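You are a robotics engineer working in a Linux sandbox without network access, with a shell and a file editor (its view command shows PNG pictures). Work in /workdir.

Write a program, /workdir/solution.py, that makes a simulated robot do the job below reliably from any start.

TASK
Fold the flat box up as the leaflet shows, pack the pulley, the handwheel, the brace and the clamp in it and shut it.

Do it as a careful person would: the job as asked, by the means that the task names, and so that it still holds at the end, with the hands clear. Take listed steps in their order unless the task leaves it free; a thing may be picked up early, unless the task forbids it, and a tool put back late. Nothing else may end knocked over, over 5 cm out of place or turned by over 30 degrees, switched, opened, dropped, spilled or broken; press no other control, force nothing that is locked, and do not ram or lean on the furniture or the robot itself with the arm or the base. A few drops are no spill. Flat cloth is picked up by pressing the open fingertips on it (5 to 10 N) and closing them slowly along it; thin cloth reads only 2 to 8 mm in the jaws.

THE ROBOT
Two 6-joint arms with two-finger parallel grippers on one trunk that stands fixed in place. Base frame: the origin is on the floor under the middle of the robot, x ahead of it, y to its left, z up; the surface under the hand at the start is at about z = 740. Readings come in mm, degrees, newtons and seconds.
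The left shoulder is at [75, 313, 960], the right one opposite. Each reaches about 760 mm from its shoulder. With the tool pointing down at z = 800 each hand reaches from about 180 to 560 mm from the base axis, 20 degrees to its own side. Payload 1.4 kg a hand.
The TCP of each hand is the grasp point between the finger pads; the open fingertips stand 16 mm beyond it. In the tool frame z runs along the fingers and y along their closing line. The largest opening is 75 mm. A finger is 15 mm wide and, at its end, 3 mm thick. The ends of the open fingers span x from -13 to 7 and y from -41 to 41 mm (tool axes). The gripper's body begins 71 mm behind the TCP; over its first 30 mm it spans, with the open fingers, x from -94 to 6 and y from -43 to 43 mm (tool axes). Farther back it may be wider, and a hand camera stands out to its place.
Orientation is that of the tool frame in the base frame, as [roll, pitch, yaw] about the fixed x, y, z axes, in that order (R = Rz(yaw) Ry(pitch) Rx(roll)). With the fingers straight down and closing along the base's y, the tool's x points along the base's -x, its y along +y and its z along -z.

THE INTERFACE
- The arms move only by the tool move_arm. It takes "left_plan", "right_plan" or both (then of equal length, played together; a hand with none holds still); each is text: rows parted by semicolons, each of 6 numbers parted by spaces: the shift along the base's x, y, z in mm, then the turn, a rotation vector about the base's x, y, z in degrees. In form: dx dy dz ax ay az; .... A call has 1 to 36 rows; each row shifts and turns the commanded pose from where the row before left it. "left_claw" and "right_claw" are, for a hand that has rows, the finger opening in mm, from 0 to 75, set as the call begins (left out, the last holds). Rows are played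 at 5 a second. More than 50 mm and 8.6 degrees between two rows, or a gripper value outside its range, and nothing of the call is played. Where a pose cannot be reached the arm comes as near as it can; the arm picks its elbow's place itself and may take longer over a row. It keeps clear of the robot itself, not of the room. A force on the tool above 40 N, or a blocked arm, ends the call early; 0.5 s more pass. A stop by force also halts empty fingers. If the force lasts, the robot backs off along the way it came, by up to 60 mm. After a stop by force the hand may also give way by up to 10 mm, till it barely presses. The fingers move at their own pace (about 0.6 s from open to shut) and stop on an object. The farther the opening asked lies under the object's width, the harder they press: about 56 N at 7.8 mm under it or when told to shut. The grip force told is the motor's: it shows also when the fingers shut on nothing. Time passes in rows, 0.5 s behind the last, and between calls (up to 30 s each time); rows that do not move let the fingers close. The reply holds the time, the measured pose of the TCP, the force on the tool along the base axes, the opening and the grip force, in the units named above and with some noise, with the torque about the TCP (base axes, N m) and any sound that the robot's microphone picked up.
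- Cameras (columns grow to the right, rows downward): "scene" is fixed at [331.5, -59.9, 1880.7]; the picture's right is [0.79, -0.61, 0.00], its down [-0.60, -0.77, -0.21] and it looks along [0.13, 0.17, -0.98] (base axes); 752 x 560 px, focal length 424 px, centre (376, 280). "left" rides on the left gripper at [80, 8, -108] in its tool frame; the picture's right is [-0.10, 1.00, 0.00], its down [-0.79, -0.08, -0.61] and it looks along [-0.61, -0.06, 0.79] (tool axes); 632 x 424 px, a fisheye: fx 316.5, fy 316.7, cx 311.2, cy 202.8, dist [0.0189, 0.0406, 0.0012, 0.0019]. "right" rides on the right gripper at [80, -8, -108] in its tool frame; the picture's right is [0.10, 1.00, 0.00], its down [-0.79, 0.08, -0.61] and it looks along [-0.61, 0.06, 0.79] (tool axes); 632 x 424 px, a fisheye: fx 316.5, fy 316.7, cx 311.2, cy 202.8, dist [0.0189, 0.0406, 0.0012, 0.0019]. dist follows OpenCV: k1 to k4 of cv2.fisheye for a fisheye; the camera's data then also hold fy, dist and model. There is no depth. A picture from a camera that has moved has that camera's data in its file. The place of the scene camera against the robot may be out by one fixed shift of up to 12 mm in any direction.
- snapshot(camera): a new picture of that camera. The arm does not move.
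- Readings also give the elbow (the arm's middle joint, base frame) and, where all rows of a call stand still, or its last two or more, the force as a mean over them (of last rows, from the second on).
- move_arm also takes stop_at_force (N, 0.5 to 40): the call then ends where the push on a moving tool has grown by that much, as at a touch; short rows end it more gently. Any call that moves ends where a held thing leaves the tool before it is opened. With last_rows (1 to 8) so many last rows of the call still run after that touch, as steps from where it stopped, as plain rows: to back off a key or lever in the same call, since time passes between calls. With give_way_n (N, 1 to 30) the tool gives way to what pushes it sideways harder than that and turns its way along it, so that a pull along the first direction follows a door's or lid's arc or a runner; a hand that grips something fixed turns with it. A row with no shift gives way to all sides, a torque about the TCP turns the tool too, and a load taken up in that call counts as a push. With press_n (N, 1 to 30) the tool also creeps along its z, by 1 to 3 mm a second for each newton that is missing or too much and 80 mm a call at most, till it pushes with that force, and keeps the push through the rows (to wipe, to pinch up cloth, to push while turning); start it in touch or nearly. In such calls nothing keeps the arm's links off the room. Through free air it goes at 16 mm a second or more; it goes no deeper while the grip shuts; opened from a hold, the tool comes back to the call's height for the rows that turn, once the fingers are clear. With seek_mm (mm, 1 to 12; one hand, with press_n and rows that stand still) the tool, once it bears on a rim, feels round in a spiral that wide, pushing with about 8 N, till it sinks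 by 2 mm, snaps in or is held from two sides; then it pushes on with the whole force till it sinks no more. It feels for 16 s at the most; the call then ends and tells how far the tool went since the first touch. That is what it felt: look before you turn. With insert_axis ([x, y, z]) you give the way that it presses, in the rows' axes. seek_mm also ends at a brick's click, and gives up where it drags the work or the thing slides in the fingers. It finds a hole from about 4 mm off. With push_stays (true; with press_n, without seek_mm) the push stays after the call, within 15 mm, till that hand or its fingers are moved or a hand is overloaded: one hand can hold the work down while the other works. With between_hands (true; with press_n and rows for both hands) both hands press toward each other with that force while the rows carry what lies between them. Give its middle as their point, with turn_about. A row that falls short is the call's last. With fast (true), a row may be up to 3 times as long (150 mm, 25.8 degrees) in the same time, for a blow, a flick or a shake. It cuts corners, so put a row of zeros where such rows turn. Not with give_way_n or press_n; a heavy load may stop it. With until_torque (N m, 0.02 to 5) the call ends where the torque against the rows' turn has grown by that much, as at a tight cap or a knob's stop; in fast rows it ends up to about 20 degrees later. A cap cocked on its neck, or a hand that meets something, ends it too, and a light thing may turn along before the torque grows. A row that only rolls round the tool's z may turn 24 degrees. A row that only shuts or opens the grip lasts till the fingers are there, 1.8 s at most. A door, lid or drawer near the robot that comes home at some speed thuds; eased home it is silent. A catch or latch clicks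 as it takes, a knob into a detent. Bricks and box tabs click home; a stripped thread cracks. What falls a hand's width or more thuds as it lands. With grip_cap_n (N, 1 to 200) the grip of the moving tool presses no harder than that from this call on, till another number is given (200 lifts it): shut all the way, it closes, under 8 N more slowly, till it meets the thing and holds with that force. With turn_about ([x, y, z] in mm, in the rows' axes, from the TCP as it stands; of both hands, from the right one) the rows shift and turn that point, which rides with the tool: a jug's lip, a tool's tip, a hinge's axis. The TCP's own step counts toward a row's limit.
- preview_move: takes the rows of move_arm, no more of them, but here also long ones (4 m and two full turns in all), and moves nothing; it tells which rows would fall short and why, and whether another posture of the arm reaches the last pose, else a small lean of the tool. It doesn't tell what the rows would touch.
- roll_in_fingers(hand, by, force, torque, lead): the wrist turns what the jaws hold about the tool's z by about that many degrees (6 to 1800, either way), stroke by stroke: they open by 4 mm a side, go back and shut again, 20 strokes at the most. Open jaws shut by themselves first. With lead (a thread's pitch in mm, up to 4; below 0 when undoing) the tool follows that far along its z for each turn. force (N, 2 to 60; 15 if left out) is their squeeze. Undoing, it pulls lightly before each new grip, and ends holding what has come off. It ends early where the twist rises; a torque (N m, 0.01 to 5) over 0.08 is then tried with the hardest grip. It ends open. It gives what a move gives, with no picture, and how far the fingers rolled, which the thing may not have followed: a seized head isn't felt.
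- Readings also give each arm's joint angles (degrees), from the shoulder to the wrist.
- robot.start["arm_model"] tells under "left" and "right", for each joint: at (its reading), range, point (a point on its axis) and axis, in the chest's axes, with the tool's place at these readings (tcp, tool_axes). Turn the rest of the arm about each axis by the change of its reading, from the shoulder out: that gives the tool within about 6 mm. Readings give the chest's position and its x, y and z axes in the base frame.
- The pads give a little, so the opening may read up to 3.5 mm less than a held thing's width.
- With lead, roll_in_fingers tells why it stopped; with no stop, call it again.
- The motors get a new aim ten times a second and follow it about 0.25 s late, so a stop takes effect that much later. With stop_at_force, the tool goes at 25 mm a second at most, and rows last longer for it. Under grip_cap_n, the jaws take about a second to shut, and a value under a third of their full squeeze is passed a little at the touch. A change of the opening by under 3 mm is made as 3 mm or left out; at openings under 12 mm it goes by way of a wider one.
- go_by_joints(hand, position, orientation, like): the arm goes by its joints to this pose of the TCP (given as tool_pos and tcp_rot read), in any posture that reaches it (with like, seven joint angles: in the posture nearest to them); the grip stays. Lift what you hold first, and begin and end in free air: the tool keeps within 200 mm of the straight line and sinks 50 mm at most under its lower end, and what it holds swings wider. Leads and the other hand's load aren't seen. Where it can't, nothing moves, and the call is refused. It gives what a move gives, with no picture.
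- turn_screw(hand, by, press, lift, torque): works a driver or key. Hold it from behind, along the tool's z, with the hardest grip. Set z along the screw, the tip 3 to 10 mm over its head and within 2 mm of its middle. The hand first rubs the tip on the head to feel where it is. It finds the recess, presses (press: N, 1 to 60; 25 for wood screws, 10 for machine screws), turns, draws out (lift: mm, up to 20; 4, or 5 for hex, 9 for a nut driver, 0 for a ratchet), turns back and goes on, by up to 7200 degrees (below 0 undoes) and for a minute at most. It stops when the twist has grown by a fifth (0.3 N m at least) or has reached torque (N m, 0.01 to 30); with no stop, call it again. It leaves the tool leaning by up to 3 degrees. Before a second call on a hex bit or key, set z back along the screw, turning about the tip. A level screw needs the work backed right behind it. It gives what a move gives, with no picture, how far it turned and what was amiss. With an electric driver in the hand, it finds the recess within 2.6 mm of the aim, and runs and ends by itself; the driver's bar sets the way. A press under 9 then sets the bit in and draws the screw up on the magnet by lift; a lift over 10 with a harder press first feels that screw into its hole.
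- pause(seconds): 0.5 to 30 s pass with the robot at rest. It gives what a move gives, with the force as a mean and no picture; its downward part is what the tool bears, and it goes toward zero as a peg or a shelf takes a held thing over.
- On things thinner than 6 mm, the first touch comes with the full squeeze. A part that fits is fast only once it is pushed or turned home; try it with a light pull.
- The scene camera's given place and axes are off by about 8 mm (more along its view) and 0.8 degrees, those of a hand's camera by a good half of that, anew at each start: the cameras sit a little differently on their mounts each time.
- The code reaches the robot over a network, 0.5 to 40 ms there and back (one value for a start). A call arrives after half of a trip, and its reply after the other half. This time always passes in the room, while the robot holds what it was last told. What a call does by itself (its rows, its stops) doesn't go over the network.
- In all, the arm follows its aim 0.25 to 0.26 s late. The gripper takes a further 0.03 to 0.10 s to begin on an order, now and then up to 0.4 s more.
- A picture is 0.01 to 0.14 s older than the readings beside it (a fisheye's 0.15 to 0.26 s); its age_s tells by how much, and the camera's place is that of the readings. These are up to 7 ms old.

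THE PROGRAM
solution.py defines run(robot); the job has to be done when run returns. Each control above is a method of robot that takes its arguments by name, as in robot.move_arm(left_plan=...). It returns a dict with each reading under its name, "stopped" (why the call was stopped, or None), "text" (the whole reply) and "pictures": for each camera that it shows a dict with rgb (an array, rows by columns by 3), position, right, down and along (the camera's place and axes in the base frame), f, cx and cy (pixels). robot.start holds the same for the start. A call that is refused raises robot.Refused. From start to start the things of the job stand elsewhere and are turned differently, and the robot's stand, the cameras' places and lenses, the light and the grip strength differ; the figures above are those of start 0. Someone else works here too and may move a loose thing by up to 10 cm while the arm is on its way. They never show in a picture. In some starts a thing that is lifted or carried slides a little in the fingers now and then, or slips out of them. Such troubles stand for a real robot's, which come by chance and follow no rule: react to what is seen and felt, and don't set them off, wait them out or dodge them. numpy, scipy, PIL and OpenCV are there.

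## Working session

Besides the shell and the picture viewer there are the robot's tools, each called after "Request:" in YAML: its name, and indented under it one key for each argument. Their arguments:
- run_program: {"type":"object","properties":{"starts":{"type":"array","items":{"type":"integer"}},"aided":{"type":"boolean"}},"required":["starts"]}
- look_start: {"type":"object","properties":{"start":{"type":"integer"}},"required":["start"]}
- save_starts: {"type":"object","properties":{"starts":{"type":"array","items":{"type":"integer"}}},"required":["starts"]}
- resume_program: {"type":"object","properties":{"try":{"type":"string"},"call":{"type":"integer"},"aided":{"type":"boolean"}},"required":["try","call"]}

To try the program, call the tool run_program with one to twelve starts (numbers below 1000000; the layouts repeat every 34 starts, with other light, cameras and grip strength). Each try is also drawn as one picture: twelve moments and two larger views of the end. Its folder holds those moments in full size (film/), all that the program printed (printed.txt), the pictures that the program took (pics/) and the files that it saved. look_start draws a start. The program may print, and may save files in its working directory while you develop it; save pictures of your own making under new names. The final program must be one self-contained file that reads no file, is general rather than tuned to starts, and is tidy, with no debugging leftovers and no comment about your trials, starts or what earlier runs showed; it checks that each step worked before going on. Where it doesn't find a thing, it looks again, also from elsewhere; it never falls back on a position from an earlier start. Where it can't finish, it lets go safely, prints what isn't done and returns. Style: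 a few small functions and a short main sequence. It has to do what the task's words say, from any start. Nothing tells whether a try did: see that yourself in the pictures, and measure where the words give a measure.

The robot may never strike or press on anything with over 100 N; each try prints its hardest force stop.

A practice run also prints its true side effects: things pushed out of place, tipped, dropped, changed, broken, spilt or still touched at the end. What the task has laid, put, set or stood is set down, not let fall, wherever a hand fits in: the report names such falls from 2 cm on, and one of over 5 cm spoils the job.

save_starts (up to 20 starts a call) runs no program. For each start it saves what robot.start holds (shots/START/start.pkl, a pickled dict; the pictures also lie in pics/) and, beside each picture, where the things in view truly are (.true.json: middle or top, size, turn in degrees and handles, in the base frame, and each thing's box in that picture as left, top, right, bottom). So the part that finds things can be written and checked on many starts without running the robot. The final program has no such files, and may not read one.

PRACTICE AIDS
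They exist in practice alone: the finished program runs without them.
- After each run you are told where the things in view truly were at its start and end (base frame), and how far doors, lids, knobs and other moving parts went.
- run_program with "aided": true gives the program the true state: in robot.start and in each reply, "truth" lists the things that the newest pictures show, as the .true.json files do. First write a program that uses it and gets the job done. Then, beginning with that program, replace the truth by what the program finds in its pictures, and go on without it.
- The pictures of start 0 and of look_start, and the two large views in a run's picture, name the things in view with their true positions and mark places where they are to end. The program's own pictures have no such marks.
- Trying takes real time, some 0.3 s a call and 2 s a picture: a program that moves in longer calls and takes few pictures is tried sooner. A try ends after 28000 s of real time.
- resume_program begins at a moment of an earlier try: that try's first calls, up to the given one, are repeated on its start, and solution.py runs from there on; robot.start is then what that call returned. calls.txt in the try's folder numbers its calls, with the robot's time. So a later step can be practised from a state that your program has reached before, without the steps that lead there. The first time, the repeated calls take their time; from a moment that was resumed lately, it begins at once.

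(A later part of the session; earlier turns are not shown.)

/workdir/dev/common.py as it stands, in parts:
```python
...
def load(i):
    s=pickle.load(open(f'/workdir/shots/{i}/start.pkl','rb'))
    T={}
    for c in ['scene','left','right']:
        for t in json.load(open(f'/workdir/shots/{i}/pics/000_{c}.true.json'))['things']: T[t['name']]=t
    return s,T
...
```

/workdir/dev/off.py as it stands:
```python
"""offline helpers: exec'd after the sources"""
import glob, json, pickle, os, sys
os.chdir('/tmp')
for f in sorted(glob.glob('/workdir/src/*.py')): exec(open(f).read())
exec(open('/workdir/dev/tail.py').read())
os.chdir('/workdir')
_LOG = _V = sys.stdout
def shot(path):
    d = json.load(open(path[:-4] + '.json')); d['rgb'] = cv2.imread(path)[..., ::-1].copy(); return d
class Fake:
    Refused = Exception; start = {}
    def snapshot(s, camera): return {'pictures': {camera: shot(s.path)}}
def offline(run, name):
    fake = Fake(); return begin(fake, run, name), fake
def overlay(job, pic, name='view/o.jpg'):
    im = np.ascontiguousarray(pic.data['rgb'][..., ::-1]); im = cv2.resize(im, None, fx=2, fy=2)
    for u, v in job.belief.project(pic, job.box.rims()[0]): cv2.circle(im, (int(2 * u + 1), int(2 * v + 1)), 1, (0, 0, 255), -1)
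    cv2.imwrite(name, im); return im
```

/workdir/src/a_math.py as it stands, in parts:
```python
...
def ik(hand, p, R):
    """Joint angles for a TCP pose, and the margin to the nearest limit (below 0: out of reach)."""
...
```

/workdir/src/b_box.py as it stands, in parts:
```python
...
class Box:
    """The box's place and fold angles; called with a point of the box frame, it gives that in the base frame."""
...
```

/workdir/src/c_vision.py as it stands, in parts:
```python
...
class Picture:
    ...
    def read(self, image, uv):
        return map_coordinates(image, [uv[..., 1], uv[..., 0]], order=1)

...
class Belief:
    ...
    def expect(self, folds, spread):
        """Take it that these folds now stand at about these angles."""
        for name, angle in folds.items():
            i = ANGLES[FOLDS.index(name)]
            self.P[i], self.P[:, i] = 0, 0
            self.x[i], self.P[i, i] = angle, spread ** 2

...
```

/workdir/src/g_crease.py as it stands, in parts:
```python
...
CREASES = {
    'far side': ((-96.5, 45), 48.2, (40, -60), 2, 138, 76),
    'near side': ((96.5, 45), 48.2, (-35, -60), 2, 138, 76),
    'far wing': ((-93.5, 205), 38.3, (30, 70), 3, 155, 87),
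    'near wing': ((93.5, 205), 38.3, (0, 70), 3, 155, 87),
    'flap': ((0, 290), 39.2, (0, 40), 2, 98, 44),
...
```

View /workdir/view/g.jpg

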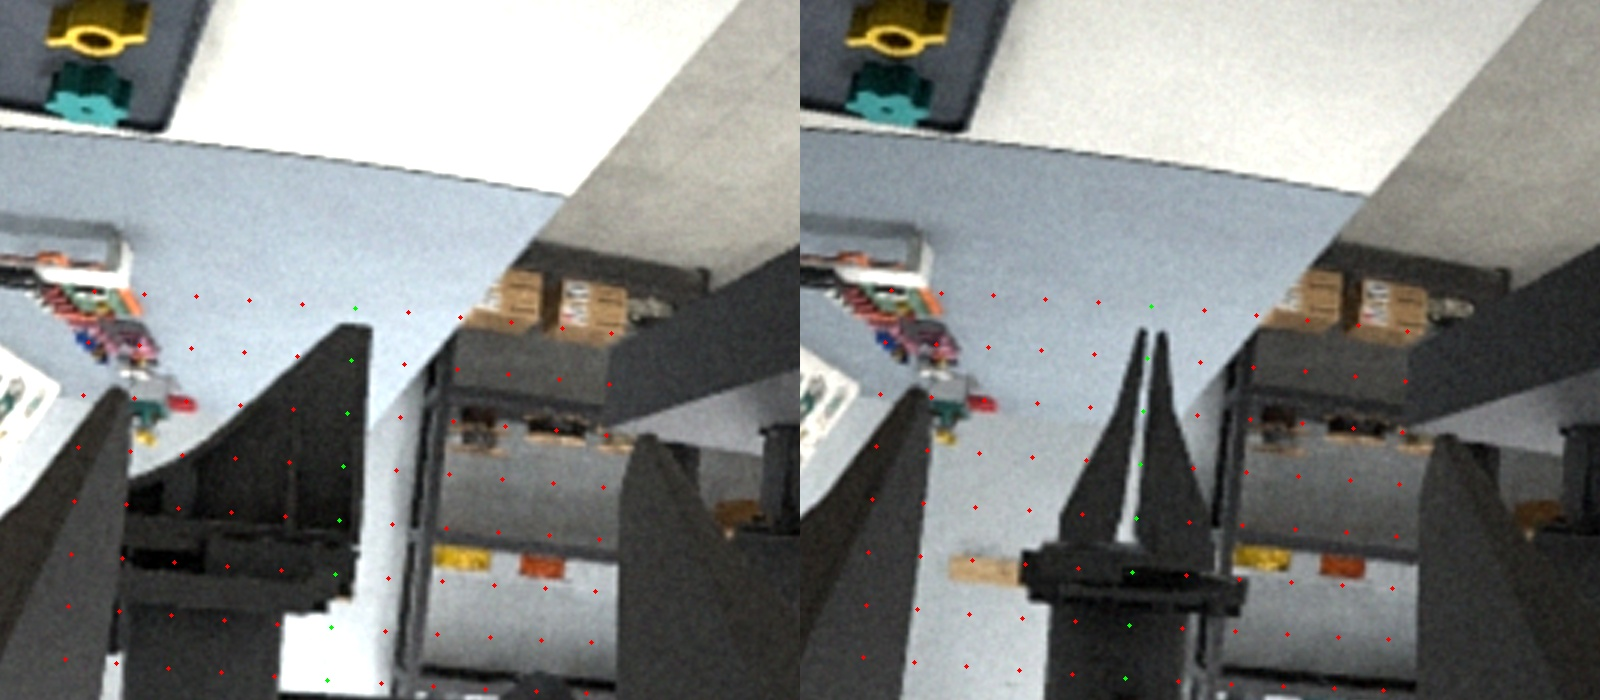

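```bash
cd /workdir; cat > dev/w1.py <<'E'
exec(open('/workdir/dev/off.py').read())
pts=[]
for d in np.arange(0,80,6.):
    th=np.interp(d,[0,35,55,76],[3,8,15,25]); lo=np.interp(d,[0,50,60,80],[-5,-55,-80,-90])
    for x in np.linspace(lo,6,6):
        for s in (1,-1): pts.append((x,s*(1+th),16-d))
for z in (-66,-80,-95):
    for x in np.linspace(-94,6,5):
        for y in (-42,0,42): pts.append((x,y,z))
for z in np.arange(-100,-200,-20):
    for a in range(0,360,45): pts.append((-44+32*np.cos(np.radians(a)),32*np.sin(np.radians(a)),z))
for a in product((-18,18),repeat=3): pts.append(np.add((84,-8,-112),a))
G=np.array(pts)-[0,0,16]
def wing(end,al,th,phi,side,r0=26,s0=121):
    u=np.array([0,np.cos(np.radians(al)),np.sin(np.radians(al))]); n=np.cross(X,u)
    rho=end*X*np.cos(np.radians(th))+n*np.sin(np.radians(th))
    z=-u*np.cos(np.radians(phi))-rho*np.sin(np.radians(phi)); x=side*(-rho*np.cos(np.radians(phi))+u*np.sin(np.radians(phi)))
    R=np.c_[x,np.cross(z,x),z]; h=np.array([93.5*end,84,1.5])
    p=h+(48+s0)*u+r0*rho; W=p+G@R.T; S=(W-h)@u-48; N=(W-h)@n
    lid=(S<158)&(abs(W[:,0])<93)&(S>-48); fl=(S>=158)&(S<197)&(abs(W[:,0])<82)
    return p,R,(N[lid].min() if lid.any() and th>20 else 99),(N[fl].min() if fl.any() and th>20 else 99),W[:,2].min()
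for yaw in (180,160):
  for end in (1,-1):
    res=[]
    for al,phi,side,cx in product((30,45,60),range(0,91,15),(1,-1),(360,)):
        B=Box(np.r_[cx,-80,yaw,np.zeros(14)]); M=[];c=[]
        for th in range(0,153,19):
            p,R,*cl=wing(end,al,th,phi,side); Rb=B.R@R; M.append(ik('right',B(*p)-16*Rb[:,2],Rb)[1]); c.append(cl)
        res.append((min(M),al,phi,side,np.round(M).astype(int).tolist(),np.min(c,0).round().astype(int).tolist()))
    print('yaw',yaw,'end',end)
    for r in sorted(res,reverse=True)[:9]: print('  ',*r[1:])
E
python3 dev/w1.py
```

```text
yaw 180 end 1
   30 0 -1 [18, 19, 19, 20, 20, 20, 20, 20, 20] [-18, -63, 58]
   30 15 -1 [29, 33, 35, 34, 32, 28, 24, 19, 14] [-5, -24, 82]
   45 0 -1 [27, 27, 27, 27, 27, 27, 27, 27, 7] [-18, -63, 118]
   30 30 -1 [29, 30, 29, 32, 37, 33, 25, 16, 7] [-1, -10, 81]
   45 15 -1 [35, 34, 35, 36, 34, 30, 25, 19, 3] [-5, -24, 117]
   30 45 -1 [22, 15, 15, 21, 30, 36, 24, 12, 0] [5, -4, 66]
   45 30 -1 [23, 21, 24, 28, 35, 30, 22, 11, -1] [-1, -10, 116]
   45 45 -1 [10, 9, 14, 22, 33, 27, 15, 4, -5] [5, -4, 107]
   30 60 -1 [13, 0, 3, 13, 26, 36, 22, 7, -7] [8, 4, 47]
yaw 180 end -1
   30 0 -1 [-20, -1, 7, 7, 6, 5, 4, 3, 3] [-18, -63, 58]
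   30 15 -1 [-21, -14, -6, 3, 12, 20, 27, 32, 35] [-5, -24, 82]
   60 15 1 [-22, -21, -13, 2, 13, 24, 17, -3, -24] [6, -6, 145]
   45 15 -1 [-30, -14, 1, 10, 18, 25, 32, 38, 42] [-5, -24, 117]
   60 0 1 [13, 13, 15, 17, 20, 23, 7, -14, -36] [1, -12, 146]
   45 15 1 [-26, -24, -13, 3, 15, 21, 4, -16, -38] [6, -6, 117]
   45 0 -1 [-39, -19, 0, 19, 19, 19, 18, 17, 17] [-18, -63, 118]
   60 30 -1 [-42, -29, -17, -4, 10, 23, 37, 50, 57] [-1, -10, 143]
   45 30 -1 [-43, -31, -15, 0, 15, 29, 43, 55, 55] [-1, -10, 116]
yaw 160 end 1
   30 0 -1 [23, 23, 23, 23, 22, 21, 20, 19, 18] [-18, -63, 58]
   30 15 -1 [14, 12, 12, 13, 14, 17, 20, 22, 16] [-5, -24, 82]
   60 15 1 [11, 17, 24, 31, 37, 35, 33, 31, 31] [6, -6, 145]
   60 30 1 [10, 19, 29, 34, 30, 26, 22, 20, 19] [6, -8, 144]
   30 60 1 [19, 11, 10, 15, 23, 33, 28, 19, 9] [7, 7, 29]
   60 45 1 [13, 24, 32, 26, 21, 16, 12, 9, 7] [7, 0, 120]
   45 45 1 [6, 10, 17, 25, 34, 29, 24, 18, 13] [7, 0, 85]
   45 60 1 [16, 19, 25, 32, 28, 22, 16, 9, 3] [7, 7, 63]
   30 30 -1 [8, 4, 3, 6, 10, 16, 22, 20, 10] [-1, -10, 81]
yaw 160 end -1
   60 15 1 [12, 12, 15, 20, 26, 33, 38, 20, 0] [6, -6, 145]
   30 30 -1 [-11, -2, 7, 17, 28, 39, 41, 32, 26] [-1, -10, 81]
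   60 30 1 [-12, -11, -6, 3, 14, 26, 39, 30, 11] [6, -8, 144]
   45 30 1 [-13, -7, 2, 14, 26, 39, 35, 20, 2] [6, -8, 108]
   60 0 1 [35, 35, 35, 36, 37, 39, 28, 8, -13] [1, -12, 146]
   45 15 1 [12, 15, 20, 26, 34, 40, 24, 7, -14] [6, -6, 117]
   30 15 -1 [-19, -5, 8, 21, 35, 44, 42, 38, 34] [-5, -24, 82]
   30 30 1 [-22, -10, 4, 18, 33, 34, 23, 9, -8] [6, -8, 62]
   45 45 -1 [-26, -19, -12, -4, 5, 16, 29, 31, 19] [5, -4, 115]
```

```bash
cd /workdir; python3 - <<'E'
s=open('dev/w1.py').read(); s=s[:s.index('for yaw in')]
exec(s)
for cx,cy in ((360,-80),(390,-80),(360,-130),(350,-190)):
  for end in (1,-1):
    out=[]
    for yaw in (180,170,160,150,140,130):
      res=[]
      for al,phi,side in product((40,50,60),range(0,46,15),(1,-1)):
        if side<0 and phi<30: continue
        B=Box(np.r_[cx,cy,yaw,np.zeros(14)]); M=[]
        for th in range(10,151,20):
            p,R,*cl=wing(end,al,th,phi,side); Rb=B.R@R; M.append(ik('right',B(*p)-16*Rb[:,2],Rb)[1])
        res.append((round(min(M)),al,phi,side))
      out.append('%d:%s'%(yaw,max(res)))
    print(cx,cy,end,*out)
E
```

```text
360 -80 1 180:(7, 40, 30, -1) 170:(9, 60, 30, 1) 160:(15, 60, 30, 1) 150:(25, 60, 30, 1) 140:(31, 40, 45, 1) 130:(30, 60, 15, 1)
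360 -80 -1 180:(-22, 60, 15, 1) 170:(-10, 60, 15, 1) 160:(2, 60, 15, 1) 150:(17, 60, 15, 1) 140:(29, 60, 15, 1) 130:(28, 60, 15, 1)
390 -80 1 180:(5, 40, 30, -1) 170:(8, 60, 30, 1) 160:(15, 60, 15, 1) 150:(23, 60, 30, 1) 140:(32, 40, 45, 1) 130:(34, 60, 15, 1)
390 -80 -1 180:(-34, 60, 0, 1) 170:(-19, 50, 15, 1) 160:(2, 60, 15, 1) 150:(15, 60, 15, 1) 140:(28, 60, 15, 1) 130:(32, 60, 15, 1)
360 -130 1 180:(5, 40, 30, -1) 170:(9, 40, 30, -1) 160:(11, 60, 30, 1) 150:(18, 60, 30, 1) 140:(26, 60, 30, 1) 130:(28, 60, 15, 1)
360 -130 -1 180:(-32, 60, 15, 1) 170:(-22, 60, 15, 1) 160:(-10, 60, 15, 1) 150:(4, 60, 15, 1) 140:(20, 60, 15, 1) 130:(25, 60, 15, 1)
350 -190 1 180:(2, 50, 30, -1) 170:(6, 50, 30, -1) 160:(11, 40, 30, -1) 150:(12, 40, 30, -1) 140:(20, 60, 30, 1) 130:(24, 60, 30, 1)
350 -190 -1 180:(-41, 60, 30, -1) 170:(-28, 60, 30, -1) 160:(-18, 40, 30, -1) 150:(-11, 60, 30, 1) 140:(0, 60, 30, 1) 130:(17, 60, 15, 1)
```

```bash
cd /workdir; cat > dev/w2.py <<'E'
exec(open('/workdir/dev/off.py').read())
job,fake=offline('094_start1','survey')
class Got(Exception): pass
def trace_choice(job,hand,best): raise Got(best)
def margin(f,*a):
    try: f(job,*a)
    except Got as g: return g.args[0]
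job.belief.x[23:]=0
for y in (-80,-140,-200,-280):
  print('y',y)
  for x in (300,330,360,390,420,450):
    job.belief.x[:17]=0; job.belief.x[:3]=x,y,180
    r=[margin(crease,n) for n in ('far side','near side')]+[margin(pin,*CREASES[n][2],22) for n in ('far side','near side')]
    job.belief.expect({'far side':81,'near side':81},1)
    r+=[margin(fold_ear,e+' '+h+' ear') for h in ('front','back') for e in ('far','near')]+[margin(hold_wall)]
    print('  ',x,[round(m) for m,o in r], r[0][1], r[1][1], r[2][1])
E
python3 dev/w2.py 2>&1 | sed -e 's/np.int64//g'; python3 - <<'E'
import json,glob
for s in range(34):
    f=glob.glob('/workdir/shots/%d/pics/*scene.true.json'%s)
    if not f: continue
    T=json.load(open(f[0])); T=T if isinstance(T,list) else T.get('things',T)
    D={t['name']:t['centre'][:2] for t in T}
    print(s,[int(v) for v in D.get('order tray',[0,0])],[int(v) for v in D.get('folded teal t-shirt',[0,0])],end=' | ')
E
```

```text
y -80
   300 [12, 15, 36, 51, 4, 8, 30, 10, 12] (12, 20, (18), 1) (12, 20, (-18), 1) (0, 0)
   330 [13, 18, 41, 54, 5, 6, 26, 8, 18] (12, 20, (18), 1) (12, 20, (-18), 1) (0, 0)
   360 [15, 23, 48, 53, -15, 10, 20, 11, 24] (12, 20, (18), 1) (12, 20, (-18), 1) (0, 0)
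   390 [14, 28, 54, 52, -84, 14, 14, 13, 31] (12, 20, (18), 1) (12, 20, (-18), 1) (0, 0)
   420 [13, 33, 53, 51, -159, 17, 9, 15, 38] (8, 20, (18), 1) (12, 20, (-18), 1) (0, 0)
   450 [12, 39, 52, 50, -236, 20, 4, 17, 45] (4, 20, (18), 1) (12, 20, (-18), 1) (0, 0)
y -140
   300 [24, 5, 47, 59, 10, 10, 32, 6, 7] (12, 20, (18), 1) (12, 20, (-18), 1) (0, 0)
   330 [25, 10, 52, 58, 12, 15, 28, 12, 14] (12, 20, (18), 1) (12, 20, (-18), 1) (0, 0)
   360 [20, 15, 58, 56, 7, 19, 23, 18, 21] (12, 20, (18), 1) (12, 20, (-18), 1) (0, 0)
   390 [12, 20, 58, 55, -7, 23, 17, 24, 28] (12, 20, (18), 1) (12, 20, (-18), 1) (0, 0)
   420 [12, 27, 57, 54, -76, 25, 9, 30, 35] (8, 20, (18), 1) (12, 20, (-18), 1) (0, 0)
   450 [11, 33, 56, 53, -156, 28, 8, 29, 41] (4, 20, (18), 1) (12, 20, (-18), 1) (0, 0)
y -200
   300 [27, 8, 60, 62, 17, 21, 31, 9, 9] (12, 20, (18), 1) (12, 20, (0), 1) (0, 0)
   330 [22, 5, 65, 61, 19, 27, 29, 15, 15] (12, 20, (18), 1) (12, 20, (-18), 1) (0, 0)
   360 [16, 11, 63, 59, 5, 30, 24, 21, 22] (12, 20, (18), 1) (12, 20, (-18), 1) (0, 0)
   390 [9, 17, 61, 57, 7, 33, 18, 27, 27] (12, 20, (18), 1) (12, 20, (-18), 1) (0, 0)
   420 [8, 23, 60, 49, -11, 35, 11, 34, 27] (8, 20, (18), 1) (12, 20, (-18), 1) (0, 0)
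   450 [7, 30, 58, 27, -93, 37, 15, 41, 27] (4, 20, (18), 1) (12, 20, (-18), 1) (0, 0)
y -280
   300 [21, 15, 63, 56, 13, 15, 19, 14, 31] (12, 20, (18), 1) (12, 20, (-18), -1) (0, 0)
   330 [16, 7, 61, 52, 14, 21, 20, 21, 35] (12, 20, (18), 1) (12, 20, (-18), 1) (0, 0)
   360 [10, 11, 58, 39, 15, 27, 20, 27, 39] (12, 20, (18), 1) (12, 20, (-18), 1) (0, 0)
   390 [5, 13, 54, 19, 16, 34, 18, 34, 38] (12, 20, (10), -1) (12, 20, (-18), 1) (0, 0)
   420 [4, 15, 48, 14, 7, 42, 10, 41, 7] (8, 20, (10), -1) (12, 20, (-18), 1) (0, 0)
   450 [5, 17, 29, 6, -35, 49, -2, 48, 9] (4, 20, (0), -1) (12, 20, (-18), 1) (0, 0)Traceback (most recent call last):
  File "<stdin>", line 6, in <module>
KeyError: 'centre'
```

```bash
cd /workdir; grep -h "raise_front" runs/094_start3/moves.txt | head -14 | cut -c1-170;  grep -h "raise_front" runs/094_start1/moves.txt | head -9 | cut -c1-170; awk '$1>=552 && $1<=557' runs/094_start4/moves.txt | cut -c1-170; grep -h -A3 "calibrate l" runs/094_start1/moves.txt | head -8 | cut -c1-150; ls shots/0 shots/0/pics | head; 
```

```text
468 raise_front l [   1 -209   71] F [-1  0 -1] w 0.0 g 42   
470 raise_front l [   0 -205   27] F [-1  1 -2] w 0.0 g 42   {'near side': 80}
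470 raise_front r [97 49 51] F [2 0 2] w 2.1 g 55   {'near side': 80}
471 raise_front l [  -1 -164    2] F [ 3  7 -2] w 0.0 g 42   {'front': 2, 'back': -1, 'near side': 82}
472 raise_front r [103  54  14] F [ -1 -11 -28] w 2.1 g 55   {'front': 5, 'rim': 3, 'inner': 3, 'near side': 91}
473 raise_front l [  -1 -156    5] F [-1  1 -2] w 0.0 g 0 stopped in row 3 (left hand): the force on the tool passed its limit a  {'front': 9, 'rim': 6, 'inner': 5}
493 raise_front l [  -2 -212   71] F [-1  1 -1] w 0.0 g 42   
495 raise_front l [   0 -205   29] F [-3  1 -1] w 0.0 g 42   {'near side': 80}
495 raise_front r [97 48 52] F [1 0 2] w 2.1 g 55   {'near side': 80}
496 raise_front l [  -2 -165    2] F [-1  7 -6] w 0.0 g 42   {'front': 2, 'near side': 82}
497 raise_front r [102  55  16] F [ -1  -7 -28] w 2.1 g 54   {'front': 6, 'near side': 91}
498 raise_front l [ -1 -84  49] F [-2  5 -1] w 0.0 g 42   {'front': 78, 'inner': 0, 'far side': 78, 'near front ear': 89, 'far front ear': 86}
500 raise_front l [  -1 -213   68] F [ 3 -1  1] w 0.0 g 42   {'front': 44, 'near front ear': 87, 'far front ear': 82}
504 raise_front l [ 103 -105  130] F [-1  1  1] w 0.0 g 42   
469 raise_front l [   0 -210   71] F [-5  3 -2] w 0.0 g 27   
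471 raise_front l [   1 -205   28] F [-2  3 -3] w 0.0 g 27   {'near side': 80}
471 raise_front r [96 51 51] F [0 0 4] w 2.2 g 52   {'near side': 80}
472 raise_front l [  -8 -161    5] F [-4  9 -8] w 0.0 g 26   {'front': 3, 'near side': 82}
473 raise_front r [99 54 15] F [ -1  -7 -23] w 2.2 g 51   {'front': 6, 'rim': 4, 'inner': 4, 'near side': 91}
474 raise_front l [ -1 -80  52] F [-3  6 -1] w 0.0 g 26   {'front': 82, 'rim': 0, 'inner': -2, 'near front ear': 89, 'far front ear': 88}
476 raise_front l [  -2 -210   67] F [ 5 -3  3] w 0.0 g 27   {'front': 46, 'inner': 0}
480 raise_front l [ 112 -123  127] F [ 1 -3  0] w 0.0 g 26   
482 raise_front l [ 177 -792  188] F [-1  0  0] w 0.0 g 26   
552 hold_wall r [96 52 17] F [-2  0  0] w 60.2 g 0   
553 hold_wall r [96 51 17] F [0 0 1] w 2.0 g 51   {'near side': 89}
554 raise_front l [   0 -208   68] F [ 3 -1  0] w 0.0 g 39   
555 look left 0.71/0.5 [ 415.4 -201.8  179.3] err [-4.9 -0.9  0.3] {'rim': (15, 31), 'inner': (15, 1), 'near side': (82, 89), 'near front ear': (80, 67), 'near back ear':
556 raise_front l [   3 -204   27] F [-4  0 -2] w 0.0 g 40   {'near side': 79}
556 raise_front r [97 51 51] F [1 0 2] w 2.0 g 51   {'near side': 79}
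557 raise_front l [  -1 -182    5] F [ 2 -1  0] w 0.0 g 39 stopped in row 7 (left hand): the force on the tool passed its limit a  
557 MISHAP raise front the left hand has met something  [ 418.1 -200.7  179. ]
42 MISHAP calibrate left the box is not as expected  [ 387.2 -280.2 -177.9]
43 withdraw r [ -2 -63 194] F [-1 -1  1] w 74.9 g 0   
44 withdraw r [147 210 185] F [ 0 -1 -1] w 74.9 g 0   
45 slide [ 383.3 -279.6  182.5] [ 335. -232.  180.]
--
57 calibrate l [  54 -176  147] F [-1  3  0] w 74.9 g 0   
58 look left [ 333.8 -232.9  182.7] err [-2.2 -0.9 -0.3] 
59 calibrate l [ -42 -167  150] F [-2  3  1] w 74.9 g 0   
shots/0:
pics
start.pkl

shots/0/pics:
000_left.json
000_left.png
000_left.true.json
000_right.json
000_right.png
```

```bash
cd /workdir; ls; wc -l src/*.py; ls dev; cat src/a_math.py src/b_box.py
```

```text
__pycache__
dev
log.txt
pics
runs
shots
solution.py
src
start0
view
  105 src/a_math.py
   81 src/b_box.py
  260 src/c_vision.py
  225 src/d_hands.py
   61 src/e_table.py
  154 src/f_survey.py
  144 src/g_crease.py
  171 src/h_walls.py
  138 src/i_lid.py
  125 src/j_pack.py
   71 src/k_main.py
 1535 total
V.pkl
V2.pkl
all.py
armfit.py
armfit2.py
bundle.py
common.py
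e1.py
e10.py
e11.py
e12.py
e13.py
e14.py
e15.py
e2.py
e20.py
e21.py
e22.py
e23.py
e24.py
e25.py
e26.py
e27.py
e28.py
e29.py
e3.py
e30.py
e31.py
e32.py
e33.py
e34.py
e35.py
e36.py
e37.py
e4.py
e5.py
e6.py
e7.py
e8.py
e9.py
f1.py
f2.py
f3.py
f4.py
f5.py
f6.py
f7.py
fing.py
fit0.py
fr.py
grid.py
kin.py
l.sh
last.sh
lib0.py
lib1.py
lib2.py
lib3.py
lib4.py
m1.py
m2.py
mk.sh
montage.py
off.py
old_crease.py
old_crease3.py
old_sweep.py
prim.py
sum.py
t.py
tail.py
top.py
v1.py
v2.py
v3.py
w1.py
w2.py
"""Folds the flat box, packs the four parts and shuts it.

Box frame: origin at the middle of the box's floor on the table, +y toward the lid, z up.
Lengths are in mm, angles in degrees, forces in N.
"""
import re
from itertools import product
from typing import NamedTuple

import cv2
import numpy as np
from scipy.ndimage import map_coordinates
from scipy.spatial.transform import Rotation

X, Y, Z = np.eye(3)
TABLE = 740.0
SIDE = {'left': 1, 'right': -1}
OTHER = {'left': 'right', 'right': 'left'}
DOWN = np.diag([-1.0, 1.0, -1.0])


class Failed(Exception):
    """A step did not give what it should."""


def need(ok, what):
    if not ok:
        raise Failed(what)


# ---------------------------------------------------------------- geometry and arm model

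def rot(axis, deg):
    x, y, z = axis
    K = np.array([[0, -z, y], [z, 0, -x], [-y, x, 0]]) / np.sqrt(x * x + y * y + z * z)
    a = np.radians(deg)
    return np.eye(3) + np.sin(a) * K + (1 - np.cos(a)) * K @ K


def turned(v):
    a = np.linalg.norm(v)
    return rot(v, a) if a > 1e-9 else np.eye(3)


def rotvec(R):
    return np.degrees(Rotation.from_matrix(R).as_rotvec())


def wrap(deg):
    return (deg + 180) % 360 - 180


def upright(yaw):
    """The tool pointing down, its fingers closing along the direction yaw + 90."""
    return rot(Z, yaw) @ DOWN


WRIST_TO_TCP = np.array([44, 0, 166.3])
LOW = np.array([-148, -88, 16, -88, 2, -118])
HIGH = np.array([173, 118, 175, 88, 178, 118])
JOINT_STIFFNESS = np.array([333, 333, 333, 15, 15, 15.0])  # N m per radian


def fk(hand, q, err=np.zeros(8)):
    """TCP pose at joint angles q; err: shift and tilt of the arm's foot, errors of its lengths."""
    m = SIDE[hand]
    R = turned([err[3], err[4], 0]) @ rot(Z, -m * q[0])
    p = np.array([60, 300.0 * m, 919]) + err[:3] + R @ [20, 0, 41]
    R = R @ rot(Y, q[1])
    p = p + R @ [0, 0, 264 + err[5]]
    R = R @ rot(Y, q[2] - 90)
    p = p + R @ [245 + err[6], 0, 60]
    R = R @ rot(Y, q[3] - 90)
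    p = p + R @ [0, 0, -74 - err[7]]
    R = R @ rot(X, m * (q[4] - 90)) @ rot(Z, m * q[5]) @ DOWN
    return p + R @ WRIST_TO_TCP, R


def ik(hand, p, R):
    """Joint angles for a TCP pose, and the margin to the nearest limit (below 0: out of reach)."""
    m = SIDE[hand]
    w = p - R @ WRIST_TO_TCP - [60, 300 * m, 960]
    a = np.arctan2(w[1], w[0])
    L = rot(Z, -np.degrees(a)) @ R
    lean, tilt = np.arcsin(np.clip(L[1, 2], -1, 1)), np.arctan2(L[0, 2], -L[2, 2])
    r, z = np.hypot(w[0], w[1]) - 20 - 74 * np.sin(tilt), w[2] + 74 * np.cos(tilt)
    upper, fore, span = 264.0, np.hypot(245, 60), np.hypot(r, z)
    c = (span ** 2 - upper ** 2 - fore ** 2) / (2 * upper * fore)
    elbow = np.arccos(np.clip(c, -1, 1))
    q2 = np.arctan2(r, z) - np.arctan2(fore * np.sin(elbow), upper + fore * np.cos(elbow))
    q3 = elbow + np.arctan2(60, 245)
    B = (rot(Y, -np.degrees(tilt)) @ rot(X, np.degrees(lean)) @ DOWN).T @ L
    q = np.degrees([-m * a, q2, q3, np.pi - tilt - q2 - q3, np.pi / 2 + m * lean,
                    -m * np.arctan2(B[1, 0], B[0, 0])])
    return q, min(np.min(q - LOW), np.min(HIGH - q), upper + fore - span)


def jacobian(hand, q, point):
    """How a point of the tool moves with each joint, in m per radian."""
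    def place(angles):
        p, R = fk(hand, angles)
        return p + R @ point
    here = place(q)
    return np.array([place(q + 0.01 * e) - here for e in np.eye(6)]).T / np.radians(10)


# ---------------------------------------------------------------- the box as hinged panels

def mirrored(points):
    return [(-x, y) for x, y in points[::-1]]


def whole(half):
    return half + mirrored(half)


# name: parent, a point on the hinge, the way the panel lies from it, outline (all on the flat blank)
PANELS = {
    'floor': (None, None, None, whole([(96.5, -84), (96.5, 84)])),
    'front': ('floor', (0, -84), (0, -1), whole([(97.3, -132.5), (97.3, -84)])),
    'rim': ('front', (0, -132.5), (0, -1), whole([(94, -139), (94, -132.5)])),
    'inner': ('rim', (0, -139), (0, -1), whole([(37, -186), (38, -189), (68, -189), (69, -186), (91, -186), (94, -139)])),
    'back': ('floor', (0, 84), (0, 1), whole([(96.6, 84), (96.6, 132)])),
    'lid': ('back', (0, 132), (0, 1), whole([(93.5, 132), (93.5, 290)])),
    'flap': ('lid', (0, 290), (0, 1), whole([(87, 290), (75, 329.2)])),
}
for s, end, flip in ((1, 'near', list), (-1, 'far', mirrored)):
    PANELS.update({
        end + ' side': ('floor', (96.5 * s, 0), (s, 0), flip([(96.5, -81), (144.7, -81), (144.7, 81), (96.5, 81)])),
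        end + ' front ear': (end + ' side', (120 * s, -81), (0, -1),
                             flip([(100.2, -81), (100.2, -139.8), (133.2, -139.9), (143, -120), (143, -81)])),
        end + ' back ear': (end + ' side', (120 * s, 81), (0, 1),
                            flip([(100.2, 81), (142.8, 81), (142.7, 118), (133, 136.2), (100.2, 136.2)])),
        end + ' wing': ('lid', (93.5 * s, 200), (s, 0),
                        flip([(93.5, 139), (103, 141), (113, 148), (122, 163), (132, 184), (131.6, 270), (93.5, 284)])),
    })
FOLDS = list(PANELS)[1:]


def rim_samples(outline, gap=5.0):
    """Points along an outline, and the outline's direction at each."""
    points, ways = [], []
    for a, b in zip(np.array(outline, float), np.roll(outline, -1, 0)):
        length = np.linalg.norm(b - a)
        n = max(1, int(length / gap))
        points += [a + (b - a) * (k + 0.5) / n for k in range(n)]
        ways += [(b - a) / length] * n
    return np.c_[points, np.zeros(len(points))], np.c_[ways, np.zeros(len(ways))]


RIMS = {name: rim_samples(panel[3]) for name, panel in PANELS.items()}
OWNER = np.concatenate([[name] * len(RIMS[name][0]) for name in PANELS])


def carried_by(name):
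    return [name] + [c for child, panel in PANELS.items() if panel[0] == name for c in carried_by(child)]


MOVES_WITH = {name: np.isin(OWNER, carried_by(name)) for name in FOLDS}


class Box:
    """The box's place and fold angles; called with a point of the box frame, it gives that in the base frame."""

    def __init__(self, state):
        self.centre, self.yaw = np.array([state[0], state[1], TABLE]), state[2]
        self.R = rot(Z, self.yaw)
        self.fold = dict(zip(FOLDS, state[3:]))
        self.frames, self.hinges = {'floor': (self(0, 0, 1.5), self.R)}, {}
        for name in FOLDS:
            parent, point, way, _ = PANELS[name]
            origin, R = self.frames[parent]
            point, axis = np.array([*point, 0.0]), np.array([way[1], -way[0], 0.0])
            Q = rot(axis, self.fold[name])
            self.frames[name] = origin + R @ (point - Q @ point), R @ Q
            self.hinges[name] = origin + R @ point, R @ axis

    def __call__(self, x, y, z):
        return self.centre + self.R @ [x, y, z]

    def rims(self):
        """Points on all panels' rims, with the rim's direction and the panel's normal at each."""
        parts = [(origin + RIMS[name][0] @ R.T, RIMS[name][1] @ R.T, np.tile(R[:, 2], (len(RIMS[name][0]), 1)))
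                 for name, (origin, R) in self.frames.items()]
        return [np.concatenate(part) for part in zip(*parts)]
```

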